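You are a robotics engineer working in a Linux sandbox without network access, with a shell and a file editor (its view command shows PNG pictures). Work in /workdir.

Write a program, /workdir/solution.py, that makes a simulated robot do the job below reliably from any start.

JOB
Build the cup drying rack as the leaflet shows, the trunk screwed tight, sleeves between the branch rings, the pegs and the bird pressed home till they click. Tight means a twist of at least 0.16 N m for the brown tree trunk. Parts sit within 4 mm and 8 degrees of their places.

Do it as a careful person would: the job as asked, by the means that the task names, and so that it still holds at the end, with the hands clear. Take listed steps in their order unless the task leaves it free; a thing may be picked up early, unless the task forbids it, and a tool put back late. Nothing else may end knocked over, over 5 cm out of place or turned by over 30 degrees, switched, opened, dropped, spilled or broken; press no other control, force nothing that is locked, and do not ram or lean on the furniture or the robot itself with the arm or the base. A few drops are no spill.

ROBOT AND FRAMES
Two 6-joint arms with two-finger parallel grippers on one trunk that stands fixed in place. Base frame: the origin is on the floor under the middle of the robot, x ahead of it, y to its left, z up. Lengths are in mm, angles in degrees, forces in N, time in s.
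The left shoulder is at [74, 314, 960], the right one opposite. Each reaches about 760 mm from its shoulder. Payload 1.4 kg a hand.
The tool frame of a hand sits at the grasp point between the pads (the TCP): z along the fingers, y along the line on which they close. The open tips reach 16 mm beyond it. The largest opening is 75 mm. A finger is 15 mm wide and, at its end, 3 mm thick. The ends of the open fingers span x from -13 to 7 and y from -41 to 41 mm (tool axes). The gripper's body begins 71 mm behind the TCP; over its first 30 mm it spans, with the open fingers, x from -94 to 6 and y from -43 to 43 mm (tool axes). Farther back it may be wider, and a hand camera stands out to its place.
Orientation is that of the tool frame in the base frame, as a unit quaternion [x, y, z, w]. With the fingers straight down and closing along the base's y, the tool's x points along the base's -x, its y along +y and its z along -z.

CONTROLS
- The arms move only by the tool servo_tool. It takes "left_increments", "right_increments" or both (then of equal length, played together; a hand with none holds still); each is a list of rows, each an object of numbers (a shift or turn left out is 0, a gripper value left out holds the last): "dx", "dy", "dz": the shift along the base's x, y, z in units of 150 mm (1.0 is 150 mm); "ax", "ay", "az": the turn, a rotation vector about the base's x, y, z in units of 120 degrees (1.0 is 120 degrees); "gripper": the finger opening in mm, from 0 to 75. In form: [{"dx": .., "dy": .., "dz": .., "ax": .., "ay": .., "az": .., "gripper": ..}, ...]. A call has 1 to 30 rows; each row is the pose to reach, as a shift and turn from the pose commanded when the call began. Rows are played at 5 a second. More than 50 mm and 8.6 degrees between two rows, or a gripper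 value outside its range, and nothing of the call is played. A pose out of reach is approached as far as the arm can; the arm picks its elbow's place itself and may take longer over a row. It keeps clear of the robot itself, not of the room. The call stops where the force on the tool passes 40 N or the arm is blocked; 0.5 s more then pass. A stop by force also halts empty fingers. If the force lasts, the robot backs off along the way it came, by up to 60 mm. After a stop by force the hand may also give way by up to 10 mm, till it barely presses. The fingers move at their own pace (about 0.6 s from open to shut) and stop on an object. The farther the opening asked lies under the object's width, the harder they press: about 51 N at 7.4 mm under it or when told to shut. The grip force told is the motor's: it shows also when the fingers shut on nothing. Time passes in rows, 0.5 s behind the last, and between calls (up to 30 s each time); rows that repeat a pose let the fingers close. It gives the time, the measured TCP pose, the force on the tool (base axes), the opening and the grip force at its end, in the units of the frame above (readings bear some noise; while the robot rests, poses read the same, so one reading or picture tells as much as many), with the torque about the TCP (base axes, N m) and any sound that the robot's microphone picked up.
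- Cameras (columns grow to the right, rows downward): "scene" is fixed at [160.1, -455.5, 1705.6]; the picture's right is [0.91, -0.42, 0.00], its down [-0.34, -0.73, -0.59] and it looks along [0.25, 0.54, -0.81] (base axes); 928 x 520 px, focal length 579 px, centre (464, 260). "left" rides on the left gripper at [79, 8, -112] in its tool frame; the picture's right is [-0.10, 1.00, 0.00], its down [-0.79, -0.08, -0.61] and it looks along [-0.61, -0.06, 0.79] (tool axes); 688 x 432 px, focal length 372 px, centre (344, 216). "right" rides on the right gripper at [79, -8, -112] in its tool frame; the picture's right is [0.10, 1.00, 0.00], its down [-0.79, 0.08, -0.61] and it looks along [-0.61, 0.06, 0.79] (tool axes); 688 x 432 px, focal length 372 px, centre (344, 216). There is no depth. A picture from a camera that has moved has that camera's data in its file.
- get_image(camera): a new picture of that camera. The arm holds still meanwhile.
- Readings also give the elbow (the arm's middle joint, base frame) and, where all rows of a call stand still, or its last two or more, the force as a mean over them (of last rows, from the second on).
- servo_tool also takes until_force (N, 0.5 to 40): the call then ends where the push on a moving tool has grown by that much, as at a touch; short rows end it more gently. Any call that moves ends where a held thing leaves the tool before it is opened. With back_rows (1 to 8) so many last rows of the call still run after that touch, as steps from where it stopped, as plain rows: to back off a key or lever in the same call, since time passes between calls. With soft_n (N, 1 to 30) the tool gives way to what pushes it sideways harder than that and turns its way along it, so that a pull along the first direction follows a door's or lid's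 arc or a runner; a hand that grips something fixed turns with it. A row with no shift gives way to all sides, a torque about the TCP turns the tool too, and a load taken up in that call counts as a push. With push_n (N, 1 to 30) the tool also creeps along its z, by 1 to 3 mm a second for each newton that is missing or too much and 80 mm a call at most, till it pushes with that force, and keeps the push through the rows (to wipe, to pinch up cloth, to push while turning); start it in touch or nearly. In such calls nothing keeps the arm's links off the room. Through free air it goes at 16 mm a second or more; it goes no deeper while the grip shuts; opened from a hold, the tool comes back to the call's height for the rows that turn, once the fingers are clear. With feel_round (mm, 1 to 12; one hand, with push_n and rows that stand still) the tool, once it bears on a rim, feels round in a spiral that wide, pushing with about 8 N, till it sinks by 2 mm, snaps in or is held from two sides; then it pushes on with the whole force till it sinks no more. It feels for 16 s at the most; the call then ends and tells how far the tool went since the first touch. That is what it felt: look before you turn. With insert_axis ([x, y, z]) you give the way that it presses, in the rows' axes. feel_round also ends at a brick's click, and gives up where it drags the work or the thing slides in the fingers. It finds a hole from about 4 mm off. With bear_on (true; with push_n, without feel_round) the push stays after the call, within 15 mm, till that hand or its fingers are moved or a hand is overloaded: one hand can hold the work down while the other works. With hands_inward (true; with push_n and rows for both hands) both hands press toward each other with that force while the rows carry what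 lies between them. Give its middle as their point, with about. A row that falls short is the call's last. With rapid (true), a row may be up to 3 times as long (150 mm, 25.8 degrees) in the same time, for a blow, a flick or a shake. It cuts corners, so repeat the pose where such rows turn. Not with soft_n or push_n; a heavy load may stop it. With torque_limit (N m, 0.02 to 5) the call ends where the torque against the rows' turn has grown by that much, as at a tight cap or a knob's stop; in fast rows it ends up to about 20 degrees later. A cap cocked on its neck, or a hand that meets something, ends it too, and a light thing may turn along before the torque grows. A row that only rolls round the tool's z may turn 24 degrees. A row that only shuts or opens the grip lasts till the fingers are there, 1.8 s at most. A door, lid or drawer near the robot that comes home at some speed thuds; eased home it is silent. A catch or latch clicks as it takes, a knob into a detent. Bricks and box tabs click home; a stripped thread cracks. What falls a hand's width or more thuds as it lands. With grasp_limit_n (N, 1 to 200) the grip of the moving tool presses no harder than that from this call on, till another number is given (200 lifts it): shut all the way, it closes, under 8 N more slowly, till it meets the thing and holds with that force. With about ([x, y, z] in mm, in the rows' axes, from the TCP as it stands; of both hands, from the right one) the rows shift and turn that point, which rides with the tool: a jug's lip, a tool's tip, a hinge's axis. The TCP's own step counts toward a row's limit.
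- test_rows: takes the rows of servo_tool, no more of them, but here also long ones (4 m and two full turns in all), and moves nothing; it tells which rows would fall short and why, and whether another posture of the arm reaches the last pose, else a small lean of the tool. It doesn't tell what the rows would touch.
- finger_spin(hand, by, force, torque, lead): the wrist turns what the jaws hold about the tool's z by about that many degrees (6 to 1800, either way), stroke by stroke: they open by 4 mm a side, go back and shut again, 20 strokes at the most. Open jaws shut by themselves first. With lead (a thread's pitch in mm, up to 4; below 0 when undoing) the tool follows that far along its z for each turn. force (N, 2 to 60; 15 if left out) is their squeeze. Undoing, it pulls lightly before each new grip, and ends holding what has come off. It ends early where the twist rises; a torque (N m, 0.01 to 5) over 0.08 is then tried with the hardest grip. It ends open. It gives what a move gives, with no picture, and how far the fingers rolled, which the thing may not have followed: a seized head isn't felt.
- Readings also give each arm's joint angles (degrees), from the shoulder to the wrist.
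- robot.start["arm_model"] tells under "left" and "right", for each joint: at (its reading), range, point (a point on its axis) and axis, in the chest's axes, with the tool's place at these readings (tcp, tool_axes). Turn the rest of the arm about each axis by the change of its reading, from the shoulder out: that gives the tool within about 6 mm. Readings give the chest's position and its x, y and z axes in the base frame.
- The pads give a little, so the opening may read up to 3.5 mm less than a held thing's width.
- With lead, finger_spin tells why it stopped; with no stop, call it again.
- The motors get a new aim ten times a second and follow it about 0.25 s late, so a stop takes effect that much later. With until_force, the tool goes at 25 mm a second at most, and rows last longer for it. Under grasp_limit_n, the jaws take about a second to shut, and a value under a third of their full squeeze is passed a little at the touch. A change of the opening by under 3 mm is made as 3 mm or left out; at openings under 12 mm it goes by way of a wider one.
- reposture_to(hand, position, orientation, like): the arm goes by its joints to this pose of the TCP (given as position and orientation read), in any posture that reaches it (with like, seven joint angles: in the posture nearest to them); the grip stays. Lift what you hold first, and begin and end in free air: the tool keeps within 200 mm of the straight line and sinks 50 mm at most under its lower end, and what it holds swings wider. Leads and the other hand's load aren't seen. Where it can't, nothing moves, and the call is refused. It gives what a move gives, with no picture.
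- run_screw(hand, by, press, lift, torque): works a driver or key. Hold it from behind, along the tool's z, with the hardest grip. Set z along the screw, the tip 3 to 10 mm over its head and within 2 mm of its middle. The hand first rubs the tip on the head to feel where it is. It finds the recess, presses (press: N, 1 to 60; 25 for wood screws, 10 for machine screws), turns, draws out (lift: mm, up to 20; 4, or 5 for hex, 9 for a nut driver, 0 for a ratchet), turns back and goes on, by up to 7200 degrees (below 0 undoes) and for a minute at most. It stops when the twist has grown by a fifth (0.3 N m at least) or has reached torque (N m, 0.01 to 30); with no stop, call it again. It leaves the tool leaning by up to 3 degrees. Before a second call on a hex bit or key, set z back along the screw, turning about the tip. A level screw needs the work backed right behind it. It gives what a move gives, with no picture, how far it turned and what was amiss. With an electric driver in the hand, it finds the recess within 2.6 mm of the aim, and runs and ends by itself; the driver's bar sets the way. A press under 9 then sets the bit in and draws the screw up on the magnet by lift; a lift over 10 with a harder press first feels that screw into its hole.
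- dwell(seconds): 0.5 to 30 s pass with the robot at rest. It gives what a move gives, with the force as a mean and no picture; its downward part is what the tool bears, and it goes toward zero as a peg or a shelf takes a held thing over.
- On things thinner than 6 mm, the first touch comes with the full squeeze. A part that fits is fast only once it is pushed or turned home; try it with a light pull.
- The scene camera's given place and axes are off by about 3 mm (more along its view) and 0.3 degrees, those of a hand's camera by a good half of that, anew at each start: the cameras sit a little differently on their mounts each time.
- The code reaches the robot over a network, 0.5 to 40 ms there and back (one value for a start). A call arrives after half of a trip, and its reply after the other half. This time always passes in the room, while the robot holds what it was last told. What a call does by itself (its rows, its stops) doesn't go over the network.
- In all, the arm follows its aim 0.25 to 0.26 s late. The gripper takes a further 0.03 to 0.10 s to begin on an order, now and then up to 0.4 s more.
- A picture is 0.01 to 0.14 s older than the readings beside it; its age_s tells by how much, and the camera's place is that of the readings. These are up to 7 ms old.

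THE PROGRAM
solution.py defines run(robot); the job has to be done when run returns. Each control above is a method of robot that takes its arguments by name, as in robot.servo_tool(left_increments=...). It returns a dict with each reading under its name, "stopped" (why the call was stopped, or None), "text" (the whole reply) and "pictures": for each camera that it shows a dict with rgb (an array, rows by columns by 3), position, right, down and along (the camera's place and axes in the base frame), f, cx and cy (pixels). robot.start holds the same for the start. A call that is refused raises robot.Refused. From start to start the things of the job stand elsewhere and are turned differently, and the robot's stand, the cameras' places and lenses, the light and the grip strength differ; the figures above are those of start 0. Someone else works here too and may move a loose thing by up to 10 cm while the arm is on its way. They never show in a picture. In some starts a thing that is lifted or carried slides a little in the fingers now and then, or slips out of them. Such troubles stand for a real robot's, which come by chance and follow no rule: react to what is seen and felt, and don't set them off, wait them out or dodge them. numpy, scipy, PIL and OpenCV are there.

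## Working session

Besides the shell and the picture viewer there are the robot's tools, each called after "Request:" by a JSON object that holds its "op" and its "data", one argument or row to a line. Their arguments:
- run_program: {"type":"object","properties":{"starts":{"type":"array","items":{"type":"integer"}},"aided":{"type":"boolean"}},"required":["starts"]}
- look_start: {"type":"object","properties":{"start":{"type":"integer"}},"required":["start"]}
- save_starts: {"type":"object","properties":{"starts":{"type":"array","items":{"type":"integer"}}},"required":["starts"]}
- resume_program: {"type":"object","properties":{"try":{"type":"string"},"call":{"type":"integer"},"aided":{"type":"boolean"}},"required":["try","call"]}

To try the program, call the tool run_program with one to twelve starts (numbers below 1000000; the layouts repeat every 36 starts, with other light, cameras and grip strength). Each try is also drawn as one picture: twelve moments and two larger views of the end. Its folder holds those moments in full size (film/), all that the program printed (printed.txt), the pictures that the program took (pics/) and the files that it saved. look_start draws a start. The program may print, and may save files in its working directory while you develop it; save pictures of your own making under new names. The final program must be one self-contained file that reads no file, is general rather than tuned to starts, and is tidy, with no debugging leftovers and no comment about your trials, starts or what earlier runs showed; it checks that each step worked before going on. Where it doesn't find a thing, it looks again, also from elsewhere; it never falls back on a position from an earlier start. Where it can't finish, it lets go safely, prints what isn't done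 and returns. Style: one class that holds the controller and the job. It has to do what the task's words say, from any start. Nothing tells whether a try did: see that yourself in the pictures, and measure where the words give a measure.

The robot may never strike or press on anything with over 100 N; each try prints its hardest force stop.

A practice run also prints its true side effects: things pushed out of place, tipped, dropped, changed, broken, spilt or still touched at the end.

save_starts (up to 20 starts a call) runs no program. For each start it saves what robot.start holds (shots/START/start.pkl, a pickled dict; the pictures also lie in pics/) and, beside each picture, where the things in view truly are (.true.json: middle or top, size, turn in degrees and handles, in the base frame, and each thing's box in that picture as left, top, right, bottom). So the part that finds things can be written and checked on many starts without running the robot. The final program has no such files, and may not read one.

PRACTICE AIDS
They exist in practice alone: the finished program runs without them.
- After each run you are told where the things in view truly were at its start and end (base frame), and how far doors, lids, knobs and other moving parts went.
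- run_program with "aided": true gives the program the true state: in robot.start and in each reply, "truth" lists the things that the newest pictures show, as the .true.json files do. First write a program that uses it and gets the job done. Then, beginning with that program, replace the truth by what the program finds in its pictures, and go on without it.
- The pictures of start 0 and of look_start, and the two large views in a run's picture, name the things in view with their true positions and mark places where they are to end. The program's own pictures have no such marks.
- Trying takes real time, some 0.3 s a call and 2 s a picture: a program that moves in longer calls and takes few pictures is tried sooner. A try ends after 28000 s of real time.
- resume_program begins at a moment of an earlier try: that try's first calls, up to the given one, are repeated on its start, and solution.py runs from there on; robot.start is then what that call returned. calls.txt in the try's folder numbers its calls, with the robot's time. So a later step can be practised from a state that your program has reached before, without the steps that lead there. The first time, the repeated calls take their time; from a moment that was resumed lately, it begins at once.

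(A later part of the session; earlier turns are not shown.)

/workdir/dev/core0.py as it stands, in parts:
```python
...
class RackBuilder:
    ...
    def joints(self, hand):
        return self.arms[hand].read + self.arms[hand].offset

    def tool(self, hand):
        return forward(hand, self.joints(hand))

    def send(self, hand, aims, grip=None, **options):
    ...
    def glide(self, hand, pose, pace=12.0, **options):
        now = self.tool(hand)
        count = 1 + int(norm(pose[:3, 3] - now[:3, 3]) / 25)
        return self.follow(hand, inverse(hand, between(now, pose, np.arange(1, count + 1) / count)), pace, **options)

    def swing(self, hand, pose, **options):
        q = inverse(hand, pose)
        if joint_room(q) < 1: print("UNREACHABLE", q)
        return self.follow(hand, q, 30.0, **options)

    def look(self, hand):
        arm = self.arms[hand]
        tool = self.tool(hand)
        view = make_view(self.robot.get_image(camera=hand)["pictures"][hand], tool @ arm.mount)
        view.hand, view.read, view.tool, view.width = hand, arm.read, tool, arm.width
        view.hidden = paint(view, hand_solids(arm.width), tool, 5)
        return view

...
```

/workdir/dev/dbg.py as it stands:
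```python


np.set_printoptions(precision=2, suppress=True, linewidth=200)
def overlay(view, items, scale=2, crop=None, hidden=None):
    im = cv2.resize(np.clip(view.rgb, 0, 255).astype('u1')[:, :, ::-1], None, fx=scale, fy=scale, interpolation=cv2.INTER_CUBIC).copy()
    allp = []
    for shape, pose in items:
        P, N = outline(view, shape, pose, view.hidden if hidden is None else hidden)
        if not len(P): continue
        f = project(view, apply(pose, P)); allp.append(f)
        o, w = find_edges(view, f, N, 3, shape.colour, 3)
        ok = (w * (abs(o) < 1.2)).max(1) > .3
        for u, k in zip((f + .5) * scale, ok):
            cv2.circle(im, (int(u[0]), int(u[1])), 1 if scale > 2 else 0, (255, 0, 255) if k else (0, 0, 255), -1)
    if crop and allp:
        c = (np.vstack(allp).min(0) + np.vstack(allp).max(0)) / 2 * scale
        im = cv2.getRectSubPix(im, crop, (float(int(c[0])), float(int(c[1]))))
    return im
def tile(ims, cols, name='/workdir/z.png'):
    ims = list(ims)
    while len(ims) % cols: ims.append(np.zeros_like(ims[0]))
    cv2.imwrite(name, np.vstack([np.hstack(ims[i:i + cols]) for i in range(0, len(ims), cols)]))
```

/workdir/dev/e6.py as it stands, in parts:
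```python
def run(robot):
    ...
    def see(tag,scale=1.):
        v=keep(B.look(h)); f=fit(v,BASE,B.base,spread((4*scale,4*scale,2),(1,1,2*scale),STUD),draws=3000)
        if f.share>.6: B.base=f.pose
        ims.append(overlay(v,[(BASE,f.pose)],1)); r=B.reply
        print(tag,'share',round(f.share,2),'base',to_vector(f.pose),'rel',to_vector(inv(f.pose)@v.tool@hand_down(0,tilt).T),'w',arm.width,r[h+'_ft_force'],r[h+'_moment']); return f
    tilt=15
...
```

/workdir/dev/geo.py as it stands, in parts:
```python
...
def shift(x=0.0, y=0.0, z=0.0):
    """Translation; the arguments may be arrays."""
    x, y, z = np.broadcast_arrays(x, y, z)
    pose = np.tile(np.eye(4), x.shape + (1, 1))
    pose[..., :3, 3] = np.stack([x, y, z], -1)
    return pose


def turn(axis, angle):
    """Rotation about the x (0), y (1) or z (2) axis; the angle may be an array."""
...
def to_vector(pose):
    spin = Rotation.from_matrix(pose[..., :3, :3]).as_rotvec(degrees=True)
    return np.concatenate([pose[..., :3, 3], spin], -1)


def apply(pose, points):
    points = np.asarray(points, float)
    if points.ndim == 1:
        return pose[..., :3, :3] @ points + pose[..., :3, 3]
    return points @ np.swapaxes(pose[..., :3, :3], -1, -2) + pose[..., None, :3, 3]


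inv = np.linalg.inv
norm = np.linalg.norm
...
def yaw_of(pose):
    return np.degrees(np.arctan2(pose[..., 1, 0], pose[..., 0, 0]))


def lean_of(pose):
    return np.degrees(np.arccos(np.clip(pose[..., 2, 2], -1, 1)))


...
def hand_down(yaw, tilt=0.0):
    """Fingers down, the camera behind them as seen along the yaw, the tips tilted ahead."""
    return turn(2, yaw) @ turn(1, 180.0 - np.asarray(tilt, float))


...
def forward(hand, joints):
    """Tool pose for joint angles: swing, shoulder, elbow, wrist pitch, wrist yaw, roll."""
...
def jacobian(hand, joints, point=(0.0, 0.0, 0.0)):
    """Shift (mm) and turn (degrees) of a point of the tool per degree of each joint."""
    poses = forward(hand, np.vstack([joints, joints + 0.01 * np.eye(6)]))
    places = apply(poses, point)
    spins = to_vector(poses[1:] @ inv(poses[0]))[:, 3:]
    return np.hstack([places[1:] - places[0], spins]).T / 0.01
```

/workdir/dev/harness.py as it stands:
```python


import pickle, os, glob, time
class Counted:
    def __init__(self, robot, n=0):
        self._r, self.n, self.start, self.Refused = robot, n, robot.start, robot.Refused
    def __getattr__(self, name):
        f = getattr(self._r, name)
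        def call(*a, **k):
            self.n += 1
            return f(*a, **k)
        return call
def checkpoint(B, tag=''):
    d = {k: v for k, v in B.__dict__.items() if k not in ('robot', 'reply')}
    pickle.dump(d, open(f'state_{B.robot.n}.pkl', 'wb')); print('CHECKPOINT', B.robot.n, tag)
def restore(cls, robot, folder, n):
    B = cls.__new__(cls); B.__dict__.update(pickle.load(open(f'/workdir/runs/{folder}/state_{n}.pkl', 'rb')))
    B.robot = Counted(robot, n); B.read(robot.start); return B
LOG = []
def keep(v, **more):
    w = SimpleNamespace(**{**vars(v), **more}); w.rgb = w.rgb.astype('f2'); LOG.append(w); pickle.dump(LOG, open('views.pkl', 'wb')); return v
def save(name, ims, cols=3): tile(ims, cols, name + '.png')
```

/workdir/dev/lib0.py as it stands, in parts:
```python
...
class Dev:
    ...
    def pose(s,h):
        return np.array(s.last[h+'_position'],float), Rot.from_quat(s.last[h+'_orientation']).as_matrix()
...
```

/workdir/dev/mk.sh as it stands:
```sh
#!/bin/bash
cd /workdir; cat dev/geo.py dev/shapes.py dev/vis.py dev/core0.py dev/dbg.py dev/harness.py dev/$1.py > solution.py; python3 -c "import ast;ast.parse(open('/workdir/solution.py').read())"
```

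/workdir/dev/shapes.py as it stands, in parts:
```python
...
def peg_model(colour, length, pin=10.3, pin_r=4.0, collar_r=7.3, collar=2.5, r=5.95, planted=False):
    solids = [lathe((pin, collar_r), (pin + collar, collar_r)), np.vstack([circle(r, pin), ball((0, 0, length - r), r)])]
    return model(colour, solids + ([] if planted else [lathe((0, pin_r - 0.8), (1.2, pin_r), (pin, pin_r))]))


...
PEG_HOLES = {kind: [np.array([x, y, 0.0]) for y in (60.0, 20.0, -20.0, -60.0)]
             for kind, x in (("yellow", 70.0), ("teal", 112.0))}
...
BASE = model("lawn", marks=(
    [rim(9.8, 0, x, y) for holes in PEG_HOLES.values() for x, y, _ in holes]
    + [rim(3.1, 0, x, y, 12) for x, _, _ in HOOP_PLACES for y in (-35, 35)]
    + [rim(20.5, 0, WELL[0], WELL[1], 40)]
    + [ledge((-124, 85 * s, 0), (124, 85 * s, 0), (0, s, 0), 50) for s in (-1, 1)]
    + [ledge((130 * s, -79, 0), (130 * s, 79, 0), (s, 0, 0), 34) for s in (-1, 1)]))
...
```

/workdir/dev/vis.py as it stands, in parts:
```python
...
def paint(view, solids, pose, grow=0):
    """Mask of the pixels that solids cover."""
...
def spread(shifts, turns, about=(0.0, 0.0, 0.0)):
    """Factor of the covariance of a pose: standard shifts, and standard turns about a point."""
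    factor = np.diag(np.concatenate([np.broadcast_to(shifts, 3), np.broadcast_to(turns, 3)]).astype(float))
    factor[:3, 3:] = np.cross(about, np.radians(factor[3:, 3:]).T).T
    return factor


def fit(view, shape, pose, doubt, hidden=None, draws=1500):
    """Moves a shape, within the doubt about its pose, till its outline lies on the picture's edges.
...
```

View /workdir/runs/009_start4/a.png

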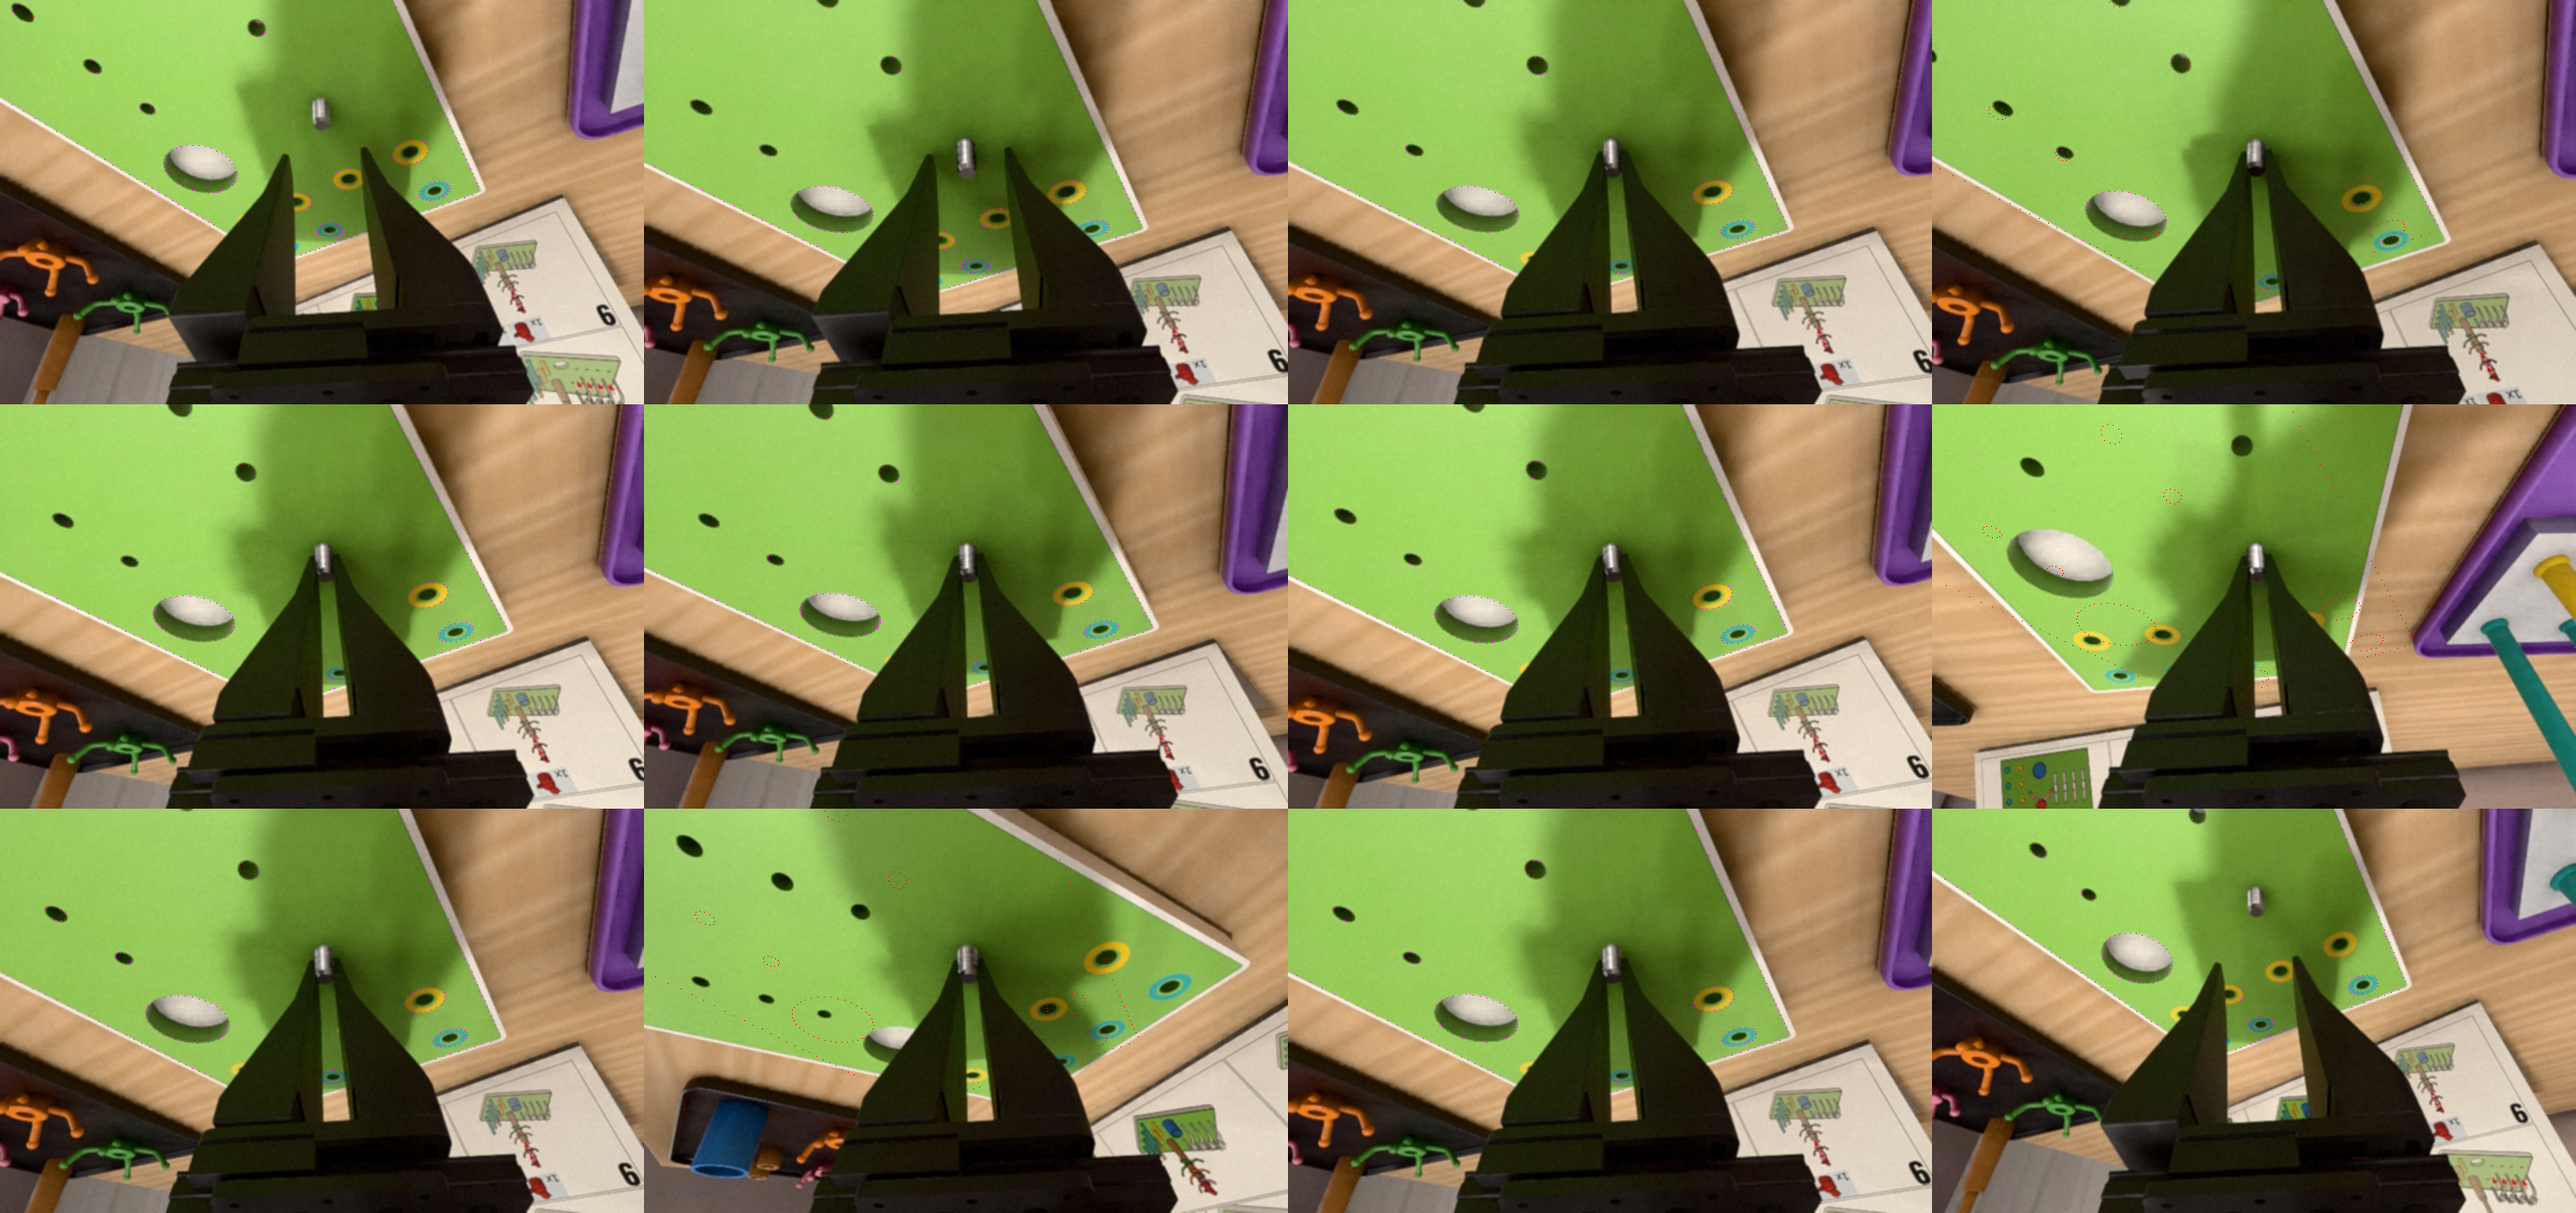

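```bash
cd /workdir; grep -h -o '"name": "[a-z]* tray"[^}]*' shots/*/pics/*.true.json | head -4; cat > dev/x1.py <<'E'
STIFF=np.array([80,80,80,10,10,10.])
class Lab(RackBuilder):
    ims=[]
    def settle(self,h,T,point=(0,0,0),tol=.4,tries=4):
        arm=self.arms[h]; errs=[]
        for k in range(tries):
            e=apply(T,point)-apply(self.tool(h),point); errs.append(e)
            if norm(e)<tol: break
            J=jacobian(h,self.joints(h),point); W=np.array([1,1,1,.7,.7,.7])
            goal=np.r_[e,to_vector(T@inv(self.tool(h)))[3:]]
            dq=np.linalg.solve(J,goal); way=np.sign(arm.aim-arm.read); 
            best=None
            for m in range(64):
                use=np.array([(m>>j)&1 for j in range(6)],bool)
                if not use.any(): continue
                d=np.zeros(6); d[use]=np.linalg.lstsq((J*W[:,None])[:,use],goal*W,rcond=None)[0]
                rev=use&(np.sign(d)!=way); lever=norm(J*W[:,None],axis=0)
                cost=norm((J@d-goal)*W)**2+(((np.where(rev,.2*arm.lag,.04)*lever)[use])**2).sum()
                if best is None or cost<best[0]: best=cost,d,rev
            _,d,rev=best
            aim=np.where(rev,arm.read+d+np.sign(d)*arm.lag*.9,arm.aim+d)
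            r0=arm.read; self.send(h,list(np.linspace(arm.aim,aim,3)[1:])+[aim]); 
            print('        want',d,'rev',rev*1,'got',arm.read-r0)
        errs.append(apply(T,point)-apply(self.tool(h),point)); print('     settle',norm(errs,axis=1))
    def push(self,h,force,point,twist=(0,0,0)):
        J=jacobian(h,self.joints(h),point)
        return np.degrees((J[:3].T@np.asarray(force,float)*180/np.pi/1000+J[3:].T@np.asarray(twist,float))/STIFF)
    def grip(self,h,w,n=3,**o): self.send(h,[self.arms[h].aim]*n,grip=w,**o)
    def find(self,h,shape,pose,doubt,tag=''):
        v=keep(self.look(h),tag=tag); f=fit(v,shape,pose,doubt); self.ims.append(overlay(v,[(shape,f.pose)],1))
        print('  find',tag,'share %.2f'%f.share,f.count,'moved',to_vector(inv(pose)@f.pose),'sd',norm(f.doubt,axis=1)); return f
    def both(self,h,shape,G,doubt,others=(),tag=''):
        v=keep(self.look(h),tag=tag); f=fit(v,shape,v.tool@G,doubt)
        hid=v.hidden|paint(v,shape.solids,f.pose,3)
        for s,p in others: hid|=paint(v,s.solids,self.base@p,4)
        b=fit(v,BASE,self.base,spread(2,.6,apply(inv(self.base),v.pose[:3,3])),hid); self.base=b.pose
        self.ims.append(overlay(v,[(BASE,b.pose),(shape,f.pose)],1)); r=self.reply
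        print('  both',tag,'share %.2f %.2f'%(f.share,b.share),'slid',to_vector(inv(v.tool@G)@f.pose),'sd',norm(f.doubt,axis=1)[:3],'in base',to_vector(inv(b.pose)@f.pose)[:3],'lean %.1f'%lean_of(inv(b.pose)@f.pose),'F',r[h+'_ft_force'],'w',r[h+'_width'])
        return inv(v.tool)@f.pose
    def take(self,h,shape,P,yaw,tilt,height,opening,up=35,tag='',doubt=None):
        at=lambda P,z:shift(*P[:3,3])@shift(z=height+z)@hand_down(yaw,tilt)
        self.swing(h,shift(z=60)@at(P,up),grip=opening); self.glide(h,at(P,up),hold=2)
        P=self.find(h,shape,P,spread((6,6,2),(1,1,3)),tag).pose
        self.glide(h,at(P,8),hold=2); P=self.find(h,shape,P,spread((1.5,1.5,1),(.5,.5,1)),tag).pose
        self.glide(h,at(P,0),pace=6,hold=2); self.settle(h,at(P,0),tol=.7); T=self.tool(h); self.grip(h,0,4)
        print('  width',self.arms[h].width,'moved',to_vector(inv(T)@self.tool(h)))
        G=inv(T)@P
        self.glide(h,shift(z=30)@self.tool(h),pace=6,hold=2)
        f=self.find(h,shape,self.tool(h)@G,spread(1.5,1.5,(0,0,height)),tag+' held'); return inv(self.tool(h))@f.pose
E
cat > dev/e7.py <<'E'
def run(robot):
    B=restore(Lab,robot,'008_start4',26); h='left'; arm=B.arms[h]
    B.glide(h,shift(z=100)@B.tool(h))
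    planted=peg_model('yellow',61,planted=True); S=peg_model('yellow',61)
    P=shift(416,190,750); tilt=20
    G=B.take(h,planted,P,-10,tilt,47,30,tag='peg')
    def at(p,z,yaw):
        T=B.base@shift(*p)@shift(z=z); T0=T@inv(G); return T@turn(2,yaw-yaw_of(T0@hand_down(0,0).T))@inv(G)
    hole=PEG_HOLES['yellow'][0]
    B.glide(h,shift(z=70)@B.tool(h)); B.swing(h,at(hole,80,-30)); B.glide(h,at(hole,15,-30),hold=2)
    G=B.both(h,S,G,spread(.7,.7,(0,0,47)),tag='15'); checkpoint(B,'peg above'); pickle.dump(G,open('G.pkl','wb'))
    B.glide(h,at(hole,3,-30),pace=5,hold=2); B.settle(h,at(hole,3,-30),G[:3,3]); G=B.both(h,S,G,spread(.3,.3,(0,0,47)),tag='3')
    B.settle(h,at(hole,2,-30),G[:3,3]); G=B.both(h,S,G,spread(.3,.3,(0,0,47)),tag='2')
    for z in (-2,-6,-10):
        B.glide(h,at(hole,z,-30),pace=3,hold=2,free=False); G=B.both(h,S,G,spread(.5,.5,(0,0,47)),tag=str(z))
    a0=arm.aim.copy()
    for F in (5,10,15,20,25):
        aim=a0+B.push(h,(0,0,-F),G[:3,3]); B.send(h,list(np.linspace(arm.aim,aim,3)[1:])+[aim]*2); G=B.both(h,S,G,spread(.5,.5,(0,0,47)),tag='F%d'%F)
    B.send(h,list(np.linspace(arm.aim,arm.read,5)[1:])); B.grip(h,30); P=B.tool(h)@G; B.glide(h,shift(z=30)@B.tool(h),hold=2); B.both(h,planted,inv(B.tool(h))@P,spread(1,1),tag='free')
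    save('a',B.ims,4)
E
sed -i 's#dev/harness.py#dev/harness.py dev/x1.py#' dev/mk.sh; dev/mk.sh e7
```

```text
(no output)
```

Request:
{"op": "resume_program", "data": {
  "try": "008_start4",
  "call": 26
}}

```text
start 4: the program ran to its end; ended at 90 s after 43 calls; force stops 0; side effects: none; picture: runs/010_start4/film.png
truly, at the start (base frame, mm): green rack base middle [360.0, 2.0, 763.0], turned -2.0 degrees; white plate hoop middle [309.0, 336.0, 784.0], turned -98.0 degrees; white plate hoop middle [304.0, 297.0, 784.0], turned -98.0 degrees; white plate hoop middle [298.0, 257.0, 784.0], turned -98.0 degrees; white plate hoop middle [292.0, 217.0, 784.0], turned -98.0 degrees; blue spoon holder middle [278.0, -214.0, 775.0], turned 80.0 degrees; large green branch ring middle [469.0, -283.0, 762.0], turned 178.0 degrees; brown trunk sleeve middle [306.0, -326.0, 759.0], turned 80.0 degrees; medium orange branch ring middle [368.0, -241.0, 762.0], turned 80.0 degrees; brown trunk sleeve middle [296.0, -380.0, 759.0], turned 80.0 degrees; small pink branch ring middle [370.0, -363.0, 762.0], turned 80.0 degrees; short yellow peg middle [430.0, 333.0, 780.0], turned 82.0 degrees; short yellow peg middle [423.0, 284.0, 780.0], turned 82.0 degrees; short yellow peg middle [416.0, 235.0, 780.0], turned 82.0 degrees; short yellow peg middle [408.0, 185.0, 780.0], turned 82.0 degrees; tall teal peg middle [480.0, 326.0, 803.0], turned 82.0 degrees
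truly, at the end (base frame, mm): green rack base middle [360.0, 2.0, 763.0], turned -2.0 degrees; white plate hoop middle [309.0, 336.0, 784.0], turned -98.0 degrees; white plate hoop middle [304.0, 297.0, 784.0], turned -98.0 degrees; white plate hoop middle [298.0, 257.0, 784.0], turned -98.0 degrees; white plate hoop middle [292.0, 217.0, 784.0], turned -98.0 degrees; blue spoon holder middle [278.0, -214.0, 775.0], turned 80.0 degrees; large green branch ring middle [469.0, -283.0, 762.0], turned 178.0 degrees; brown trunk sleeve middle [306.0, -326.0, 759.0], turned 80.0 degrees; medium orange branch ring middle [368.0, -241.0, 762.0], turned 80.0 degrees; brown trunk sleeve middle [296.0, -380.0, 759.0], turned 80.0 degrees; small pink branch ring middle [370.0, -363.0, 762.0], turned 80.0 degrees; short yellow peg middle [430.0, 333.0, 780.0], turned 82.0 degrees; short yellow peg middle [423.0, 284.0, 780.0], turned 82.0 degrees; short yellow peg middle [416.0, 235.0, 780.0], turned 82.0 degrees; short yellow peg middle [461.0, 53.0, 772.0], turned 90.0 degrees; tall teal peg middle [458.0, 178.0, 803.0], turned 82.0 degrees
5] in base [69.17 59.5  16.31] lean 0.6 F [-0.3, -1.1, 1.6] w 10.5
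CHECKPOINT 40 peg above
        want [0.09 0.19 0.   0.   0.   0.  ] rev [0 0 0 0 0 0] got [ 0.12 -0.03  0.21 -0.32  0.09 -0.01]
        want [ 0.    0.    0.23 -0.15  0.    0.09] rev [0 0 0 0 0 0] got [ 0.01  0.01  0.26 -0.27  0.    0.01]
     settle [1.74 1.28 0.36 0.36]
  both 3 share 0.92 0.98 slid [-0.06  0.05  0.05 -0.   -0.02  0.01] sd [0.23 0.12 0.19] in base [70.81 60.83  3.  ] lean 0.3 F [0.2, -0.7, 2.4] w 10.5
        want [0.   0.13 0.   0.   0.3  0.  ] rev [0 0 0 0 0 0] got [-0.02  0.27 -0.09  0.09 -0.    0.21]
        want [ 0.    0.    0.   -0.09  0.33  0.  ] rev [0 0 0 0 0 0] got [ 0.03  0.02  0.04 -0.02  0.64  0.05]
        want [ 0.1   0.    0.   -0.15  0.    0.  ] rev [0 0 0 0 0 0] got [ 0.02  0.24  0.07 -0.09  0.08  0.01]
        want [ 0.12  0.   -0.76  0.76  0.    0.  ] rev [0 0 1 1 0 0] got [ 0.22  0.05 -0.51  0.73  0.01  0.09]
     settle [1.53 1.44 1.37 3.43 2.46]
  both 2 share 0.87 0.98 slid [ 0.13 -0.12  0.04 -0.12 -0.16  0.01] sd [0.25 0.13 0.19] in base [68.89 61.41  0.43] lean 0.6 F [-6.5, 2.7, -0.2] w 10.5
  both -2 share 0.87 0.99 slid [-0.25  0.02  0.08 -0.1   0.04  0.02] sd [0.33 0.15 0.27] in base [68.68 61.5  -0.57] lean 0.7 F [-0.7, 1.4, 5.2] w 10.5
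  both -6 share 0.87 0.99 slid [-0.09  0.09  0.13  0.03 -0.11  0.02] sd [0.33 0.15 0.28] in base [68.67 61.61 -0.46] lean 0.5 F [-2.8, 2.1, 7.0] w 10.5
  both -10 share 0.87 0.99 slid [-0.08  0.03  0.12 -0.02 -0.12  0.02] sd [0.33 0.15 0.28] in base [68.66 61.65 -0.38] lean 0.4 F [-1.7, 3.1, 8.9] w 10.5
  both F5 share 0.88 0.99 slid [-0.05  0.03  0.12 -0.05 -0.12  0.01] sd [0.34 0.15 0.28] in base [68.69 61.67 -0.29] lean 0.4 F [0.3, 0.1, 15.5] w 10.5
  both F10 share 0.93 0.99 slid [-0.06  0.01  0.12 -0.04 -0.13  0.02] sd [0.33 0.15 0.28] in base [68.71 61.65 -0.24] lean 0.4 F [-0.1, 0.3, 19.4] w 10.5
  both F15 share 0.92 0.98 slid [-0.1   0.01  0.11 -0.06 -0.09  0.02] sd [0.33 0.15 0.28] in base [68.64 61.69 -0.1 ] lean 0.5 F [-4.3, 2.2, 22.8] w 10.5
  both F20 share 0.92 0.98 slid [-0.02 -0.02  0.11 -0.08 -0.13  0.02] sd [0.33 0.15 0.28] in base [68.72 61.61 -0.13] lean 0.7 F [-1.6, 2.3, 26.6] w 10.5
  both F25 share 0.90 0.98 slid [-0.09  0.02  0.13 -0.04 -0.09  0.02] sd [0.33 0.15 0.28] in base [68.61 61.67  0.09] lean 0.7 F [-2.3, 2.2, 29.6] w 10.5
  both free share 0.18 0.15 slid [ 2.29  0.83  1.49 -0.5   0.7  -0.02] sd [0.6  0.29 0.8 ] in base [75.31 63.56  8.17] lean 1.1 F [0.3, 0.8, -3.9] w 29.6
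```

```bash
cd /workdir; head -12 runs/010_start4/printed.txt; python3 -c "
import cv2
a=cv2.imread('runs/010_start4/a.png'); H,W=432,688
g=lambda i:a[i//4*H:(i//4+1)*H,i%4*W:(i%4+1)*W]
import numpy as np
c=lambda i:cv2.resize(g(i)[20:220,245:445],None,fx=3,fy=3,interpolation=cv2.INTER_CUBIC)
cv2.imwrite('z.png',np.vstack([np.hstack([c(2),c(3),c(4)]),np.hstack([c(5),c(13),cv2.resize(g(14)[:,130:562],(600,600))])]))"
```

```text
  find peg share 1.00 94 moved [ 2.2  -3.13 -1.65 -0.21  0.73 -0.25] sd [0.53 0.19 0.84 0.24 0.58 2.87]
  find peg share 1.00 110 moved [-0.18  0.87  0.22  0.33  0.03 -0.02] sd [0.36 0.13 0.4  0.18 0.4  0.99]
     settle [0.61 0.61]
  width 10.5 moved [ 0.24 -0.04  0.1  -0.11 -0.1   0.13]
  find peg held share 0.96 52 moved [ 0.61  0.23  0.23 -0.08 -0.19 -0.05] sd [0.46 0.2  0.59 0.55 0.75 1.49]
  both 15 share 0.97 1.00 slid [-0.1   0.06  0.25  0.11 -0.43  0.04] sd [0.35 0.15 0.35] in base [69.17 59.5  16.31] lean 0.6 F [-0.3, -1.1, 1.6] w 10.5
CHECKPOINT 40 peg above
        want [0.09 0.19 0.   0.   0.   0.  ] rev [0 0 0 0 0 0] got [ 0.12 -0.03  0.21 -0.32  0.09 -0.01]
        want [ 0.    0.    0.23 -0.15  0.    0.09] rev [0 0 0 0 0 0] got [ 0.01  0.01  0.26 -0.27  0.    0.01]
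     settle [1.74 1.28 0.36 0.36]
  both 3 share 0.92 0.98 slid [-0.06  0.05  0.05 -0.   -0.02  0.01] sd [0.23 0.12 0.19] in base [70.81 60.83  3.  ] lean 0.3 F [0.2, -0.7, 2.4] w 10.5
        want [0.   0.13 0.   0.   0.3  0.  ] rev [0 0 0 0 0 0] got [-0.02  0.27 -0.09  0.09 -0.    0.21]
```

View /workdir/z.png

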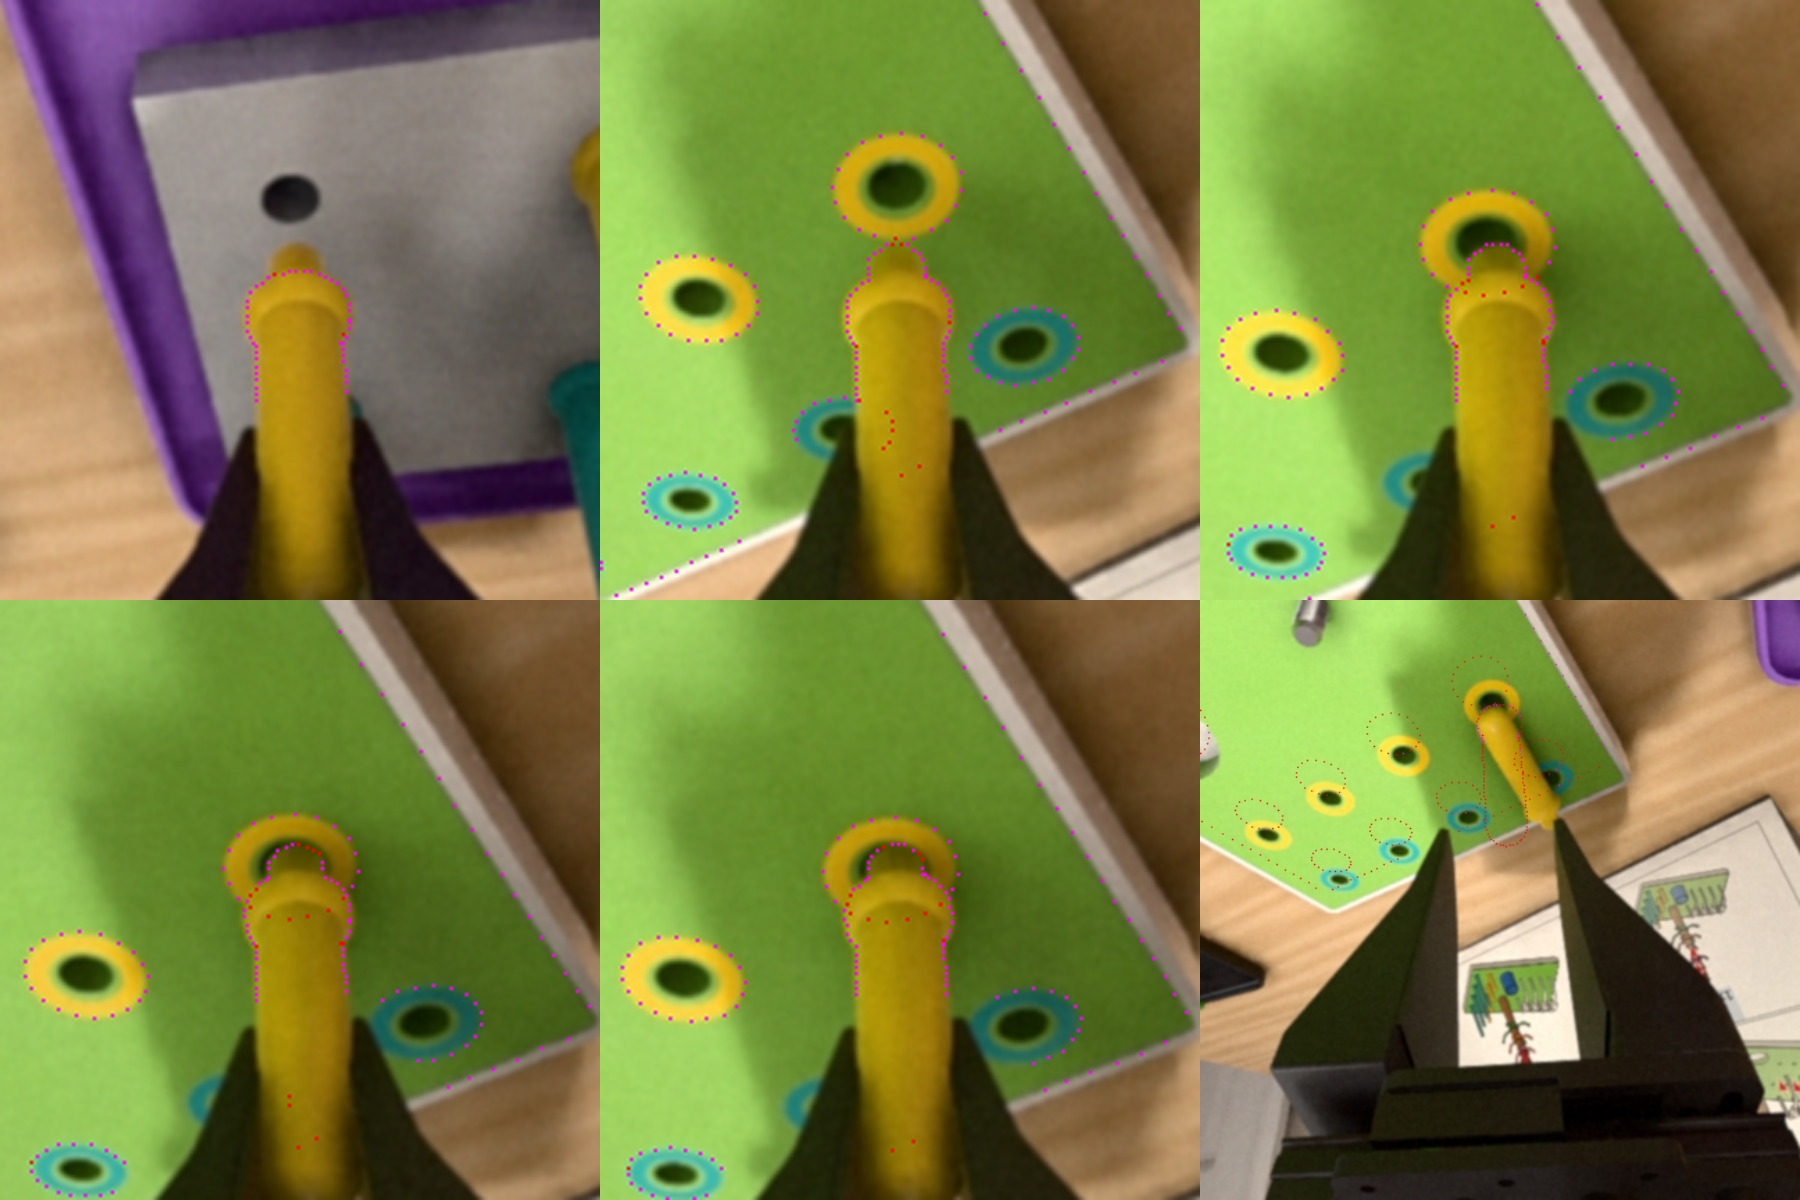

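```bash
cd /workdir; cat > dev/e8.py <<'E'
def run(robot):
    B=restore(Lab,robot,'010_start4',40); h='left'; arm=B.arms[h]; G=pickle.load(open('/workdir/runs/010_start4/G.pkl','rb'))
    S=peg_model('yellow',61,pin_r=3.5)
    def at(p,z,yaw):
        T=B.base@shift(*p)@shift(z=z); T0=T@inv(G); return T@turn(2,yaw-yaw_of(T0@hand_down(0,0).T))@inv(G)
    hole=PEG_HOLES['yellow'][0]
    B.glide(h,at(hole,25,-30),hold=2)
    def step(d,n=1,hold=2):
        r0=arm.read; aim=arm.aim+d; B.send(h,list(np.linspace(arm.aim,aim,n+1)[1:])+[aim]*hold); print('d',np.asarray(d,float),'got',arm.read-r0,'gap',arm.aim-arm.read)
    for k in range(3): step(np.zeros(6))
    for k in range(4): step(np.sign(arm.aim-arm.read)*.15)
    for k in range(2): step(np.sign(arm.aim-arm.read)*.4)
    for k in range(2): step(np.zeros(6))
    step(-(arm.aim-arm.read)*.5)
    for k in range(2): step(np.zeros(6))
    step(-(arm.aim-arm.read))
    for k in range(2): step(np.zeros(6))
    for k in range(8): step(np.array([.1,-.3,-.2,.3,.3,.2]))
    for j in range(6):
        step(np.eye(6)[j]*np.sign(arm.aim-arm.read)*.3)
    B.glide(h,at(hole+[1.5,-1.5,0],15,-30),hold=2); G=B.both(h,S,G,spread(.3,.3,(0,0,47)),tag='15')
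    B.glide(h,at(hole+[1.5,-1.5,0],3,-30),pace=5,hold=2); G=B.both(h,S,G,spread(.3,.3,(0,0,47)),tag='3')
    z=-(B.base[:3,2]); z=(forward(h,arm.read)@inv(B.tool(h)))[:3,:3]@z
    B.send(h,[arm.aim]*5,push_n=20,feel_round=4,insert_axis=list(map(float,z))); G=B.both(h,S,G,spread(1,1,(0,0,47)),tag='felt')
    print(B.reply['text'])
    save('a',B.ims,4)
E
dev/mk.sh e8
```

```text
(no output)
```

Request:
{"op": "resume_program", "data": {
  "try": "010_start4",
  "call": 40
}}

```text
start 4: the program ran to its end; ended at 122 s after 38 calls; force stops 0; side effects: dryer short is still touched; picture: runs/011_start4/film.png
truly, at the start (base frame, mm): green rack base middle [360.0, 2.0, 763.0], turned -2.0 degrees; white plate hoop middle [309.0, 336.0, 784.0], turned -98.0 degrees; white plate hoop middle [304.0, 297.0, 784.0], turned -98.0 degrees; white plate hoop middle [298.0, 257.0, 784.0], turned -98.0 degrees; white plate hoop middle [292.0, 217.0, 784.0], turned -98.0 degrees; blue spoon holder middle [278.0, -214.0, 775.0], turned 80.0 degrees; large green branch ring middle [469.0, -283.0, 762.0], turned 178.0 degrees; brown trunk sleeve middle [306.0, -326.0, 759.0], turned 80.0 degrees; medium orange branch ring middle [368.0, -241.0, 762.0], turned 80.0 degrees; brown trunk sleeve middle [296.0, -380.0, 759.0], turned 80.0 degrees; small pink branch ring middle [370.0, -363.0, 762.0], turned 80.0 degrees; short yellow peg middle [430.0, 333.0, 780.0], turned 82.0 degrees; short yellow peg middle [423.0, 284.0, 780.0], turned 82.0 degrees; short yellow peg middle [416.0, 235.0, 780.0], turned 82.0 degrees; short yellow peg middle [408.0, 185.0, 780.0], turned 82.0 degrees; tall teal peg middle [480.0, 326.0, 803.0], turned 82.0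 degrees
truly, at the end (base frame, mm): green rack base middle [360.0, 2.0, 763.0], turned -2.0 degrees; white plate hoop middle [309.0, 336.0, 784.0], turned -98.0 degrees; white plate hoop middle [304.0, 297.0, 784.0], turned -98.0 degrees; white plate hoop middle [298.0, 257.0, 784.0], turned -98.0 degrees; white plate hoop middle [292.0, 217.0, 784.0], turned -98.0 degrees; blue spoon holder middle [278.0, -214.0, 775.0], turned 80.0 degrees; large green branch ring middle [469.0, -283.0, 762.0], turned 178.0 degrees; brown trunk sleeve middle [306.0, -326.0, 759.0], turned 80.0 degrees; medium orange branch ring middle [368.0, -241.0, 762.0], turned 80.0 degrees; brown trunk sleeve middle [296.0, -380.0, 759.0], turned 80.0 degrees; small pink branch ring middle [370.0, -363.0, 762.0], turned 80.0 degrees; short yellow peg middle [430.0, 333.0, 780.0], turned 82.0 degrees; short yellow peg middle [423.0, 284.0, 780.0], turned 82.0 degrees; short yellow peg middle [416.0, 235.0, 780.0], turned 82.0 degrees; short yellow peg middle [436.0, 57.0, 796.0], turned 62.0 degrees; tall teal peg middle [458.0, 178.0, 803.0], turned 82.0 degrees
0.84  0.55]
d [ 0.1 -0.3 -0.2  0.3  0.3  0.2] got [ 0.13 -0.06 -0.37  0.38  0.3   0.31] gap [ 0.27 -1.68 -0.43  0.75  0.84  0.44]
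d [ 0.1 -0.3 -0.2  0.3  0.3  0.2] got [-0.01 -0.03 -0.17  0.42  0.06 -0.02] gap [ 0.38 -1.95 -0.46  0.64  1.08  0.65]
d [ 0.1 -0.3 -0.2  0.3  0.3  0.2] got [ 0.19 -0.05 -0.39  0.23  0.38  0.26] gap [ 0.29 -2.19 -0.27  0.7   1.    0.59]
d [ 0.3 -0.  -0.   0.   0.   0. ] got [ 0.38 -0.05  0.07 -0.14  0.18  0.23] gap [ 0.21 -2.14 -0.34  0.84  0.82  0.37]
d [ 0.  -0.3 -0.   0.   0.   0. ] got [ 0.01 -0.57 -0.1   0.09 -0.07 -0.11] gap [ 0.2  -1.87 -0.24  0.75  0.89  0.48]
d [ 0.  -0.  -0.3  0.   0.   0. ] got [ 0.01  0.03 -0.09  0.06  0.    0.01] gap [ 0.19 -1.89 -0.45  0.69  0.89  0.47]
d [ 0.  -0.  -0.   0.3  0.   0. ] got [ 0.04 -0.1   0.12 -0.16  0.09  0.02] gap [ 0.15 -1.79 -0.57  1.14  0.8   0.45]
d [ 0.  -0.  -0.   0.   0.3  0. ] got [ 0.01  0.03 -0.1   0.13  0.15  0.01] gap [ 0.14 -1.83 -0.47  1.02  0.94  0.44]
d [ 0.  -0.  -0.   0.   0.   0.3] got [ 0.02 -0.04 -0.03  0.09  0.38  0.07] gap [ 0.12 -1.78 -0.43  0.92  0.56  0.67]
  both 15 share 0.87 0.98 slid [ 0.11 -0.09  0.07 -0.14 -0.1   0.01] sd [0.23 0.12 0.19] in base [76.64 62.12 17.18] lean 0.4 F [0.6, 1.2, 2.3] w 10.5
  both 3 share 0.82 0.98 slid [ 0.08  0.1  -0.03  0.04 -0.14  0.01] sd [0.24 0.12 0.19] in base [73.89 57.85  5.08] lean 0.5 F [1.1, 0.8, 3.1] w 10.5
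      NEWS the left tool went since the first touch: [0.2, -0.2, 0.0]
  both felt share 0.89 0.98 slid [-0.32  0.05  0.35 -0.09 -0.26  0.07] sd [0.42 0.18 0.47] in base [74.77 57.33 -0.36] lean 2.8 F [0.5, 0.0, 10.4] w 10.5
clock: 122.0
left_position: [434.7, 58.7, 808.5]
left_orientation: [0.203, 0.963, -0.065, 0.167]
left_ft_force: [0.5, 0.0, 10.4]
left_mean force: [-1.25, 0.93, 10.01]
left_moment: [0.01, 0.12, -0.01]
left_width: 10.5
left_grasp_force: 54.9
left_joint angles: [31.8, 37.4, 0.0, 95.0, 26.9, 89.5, 8.0]
left_elbow: [213.0, 205.0, 1170.1]
right_position: [294.0, -444.4, 1001.9]
right_orientation: [0.266, 0.963, 0.022, 0.035]
right_ft_force: [-0.9, 1.5, -1.1]
right_mean force: [-1.68, 1.59, -0.89]
right_moment: [-0.01, -0.06, -0.09]
right_width: 75.0
right_grasp_force: 0.0
right_joint angles: [-33.5, 7.5, 0.0, 91.2, 78.2, 86.4, -2.5]
right_elbow: [105.1, -330.0, 1222.0]
left joints allow a turn about the tool's z of: [130.0, -110.0]
the left tool went since the first touch: [0.2, -0.2, 0.0]
chest position: [-0.1, 0.2, 960.0]
chest axes: [[1.0, 0.0, 0.0002], [0.0, 1.0, 0.0], [-0.0002, 0.0, 1.0]]
```

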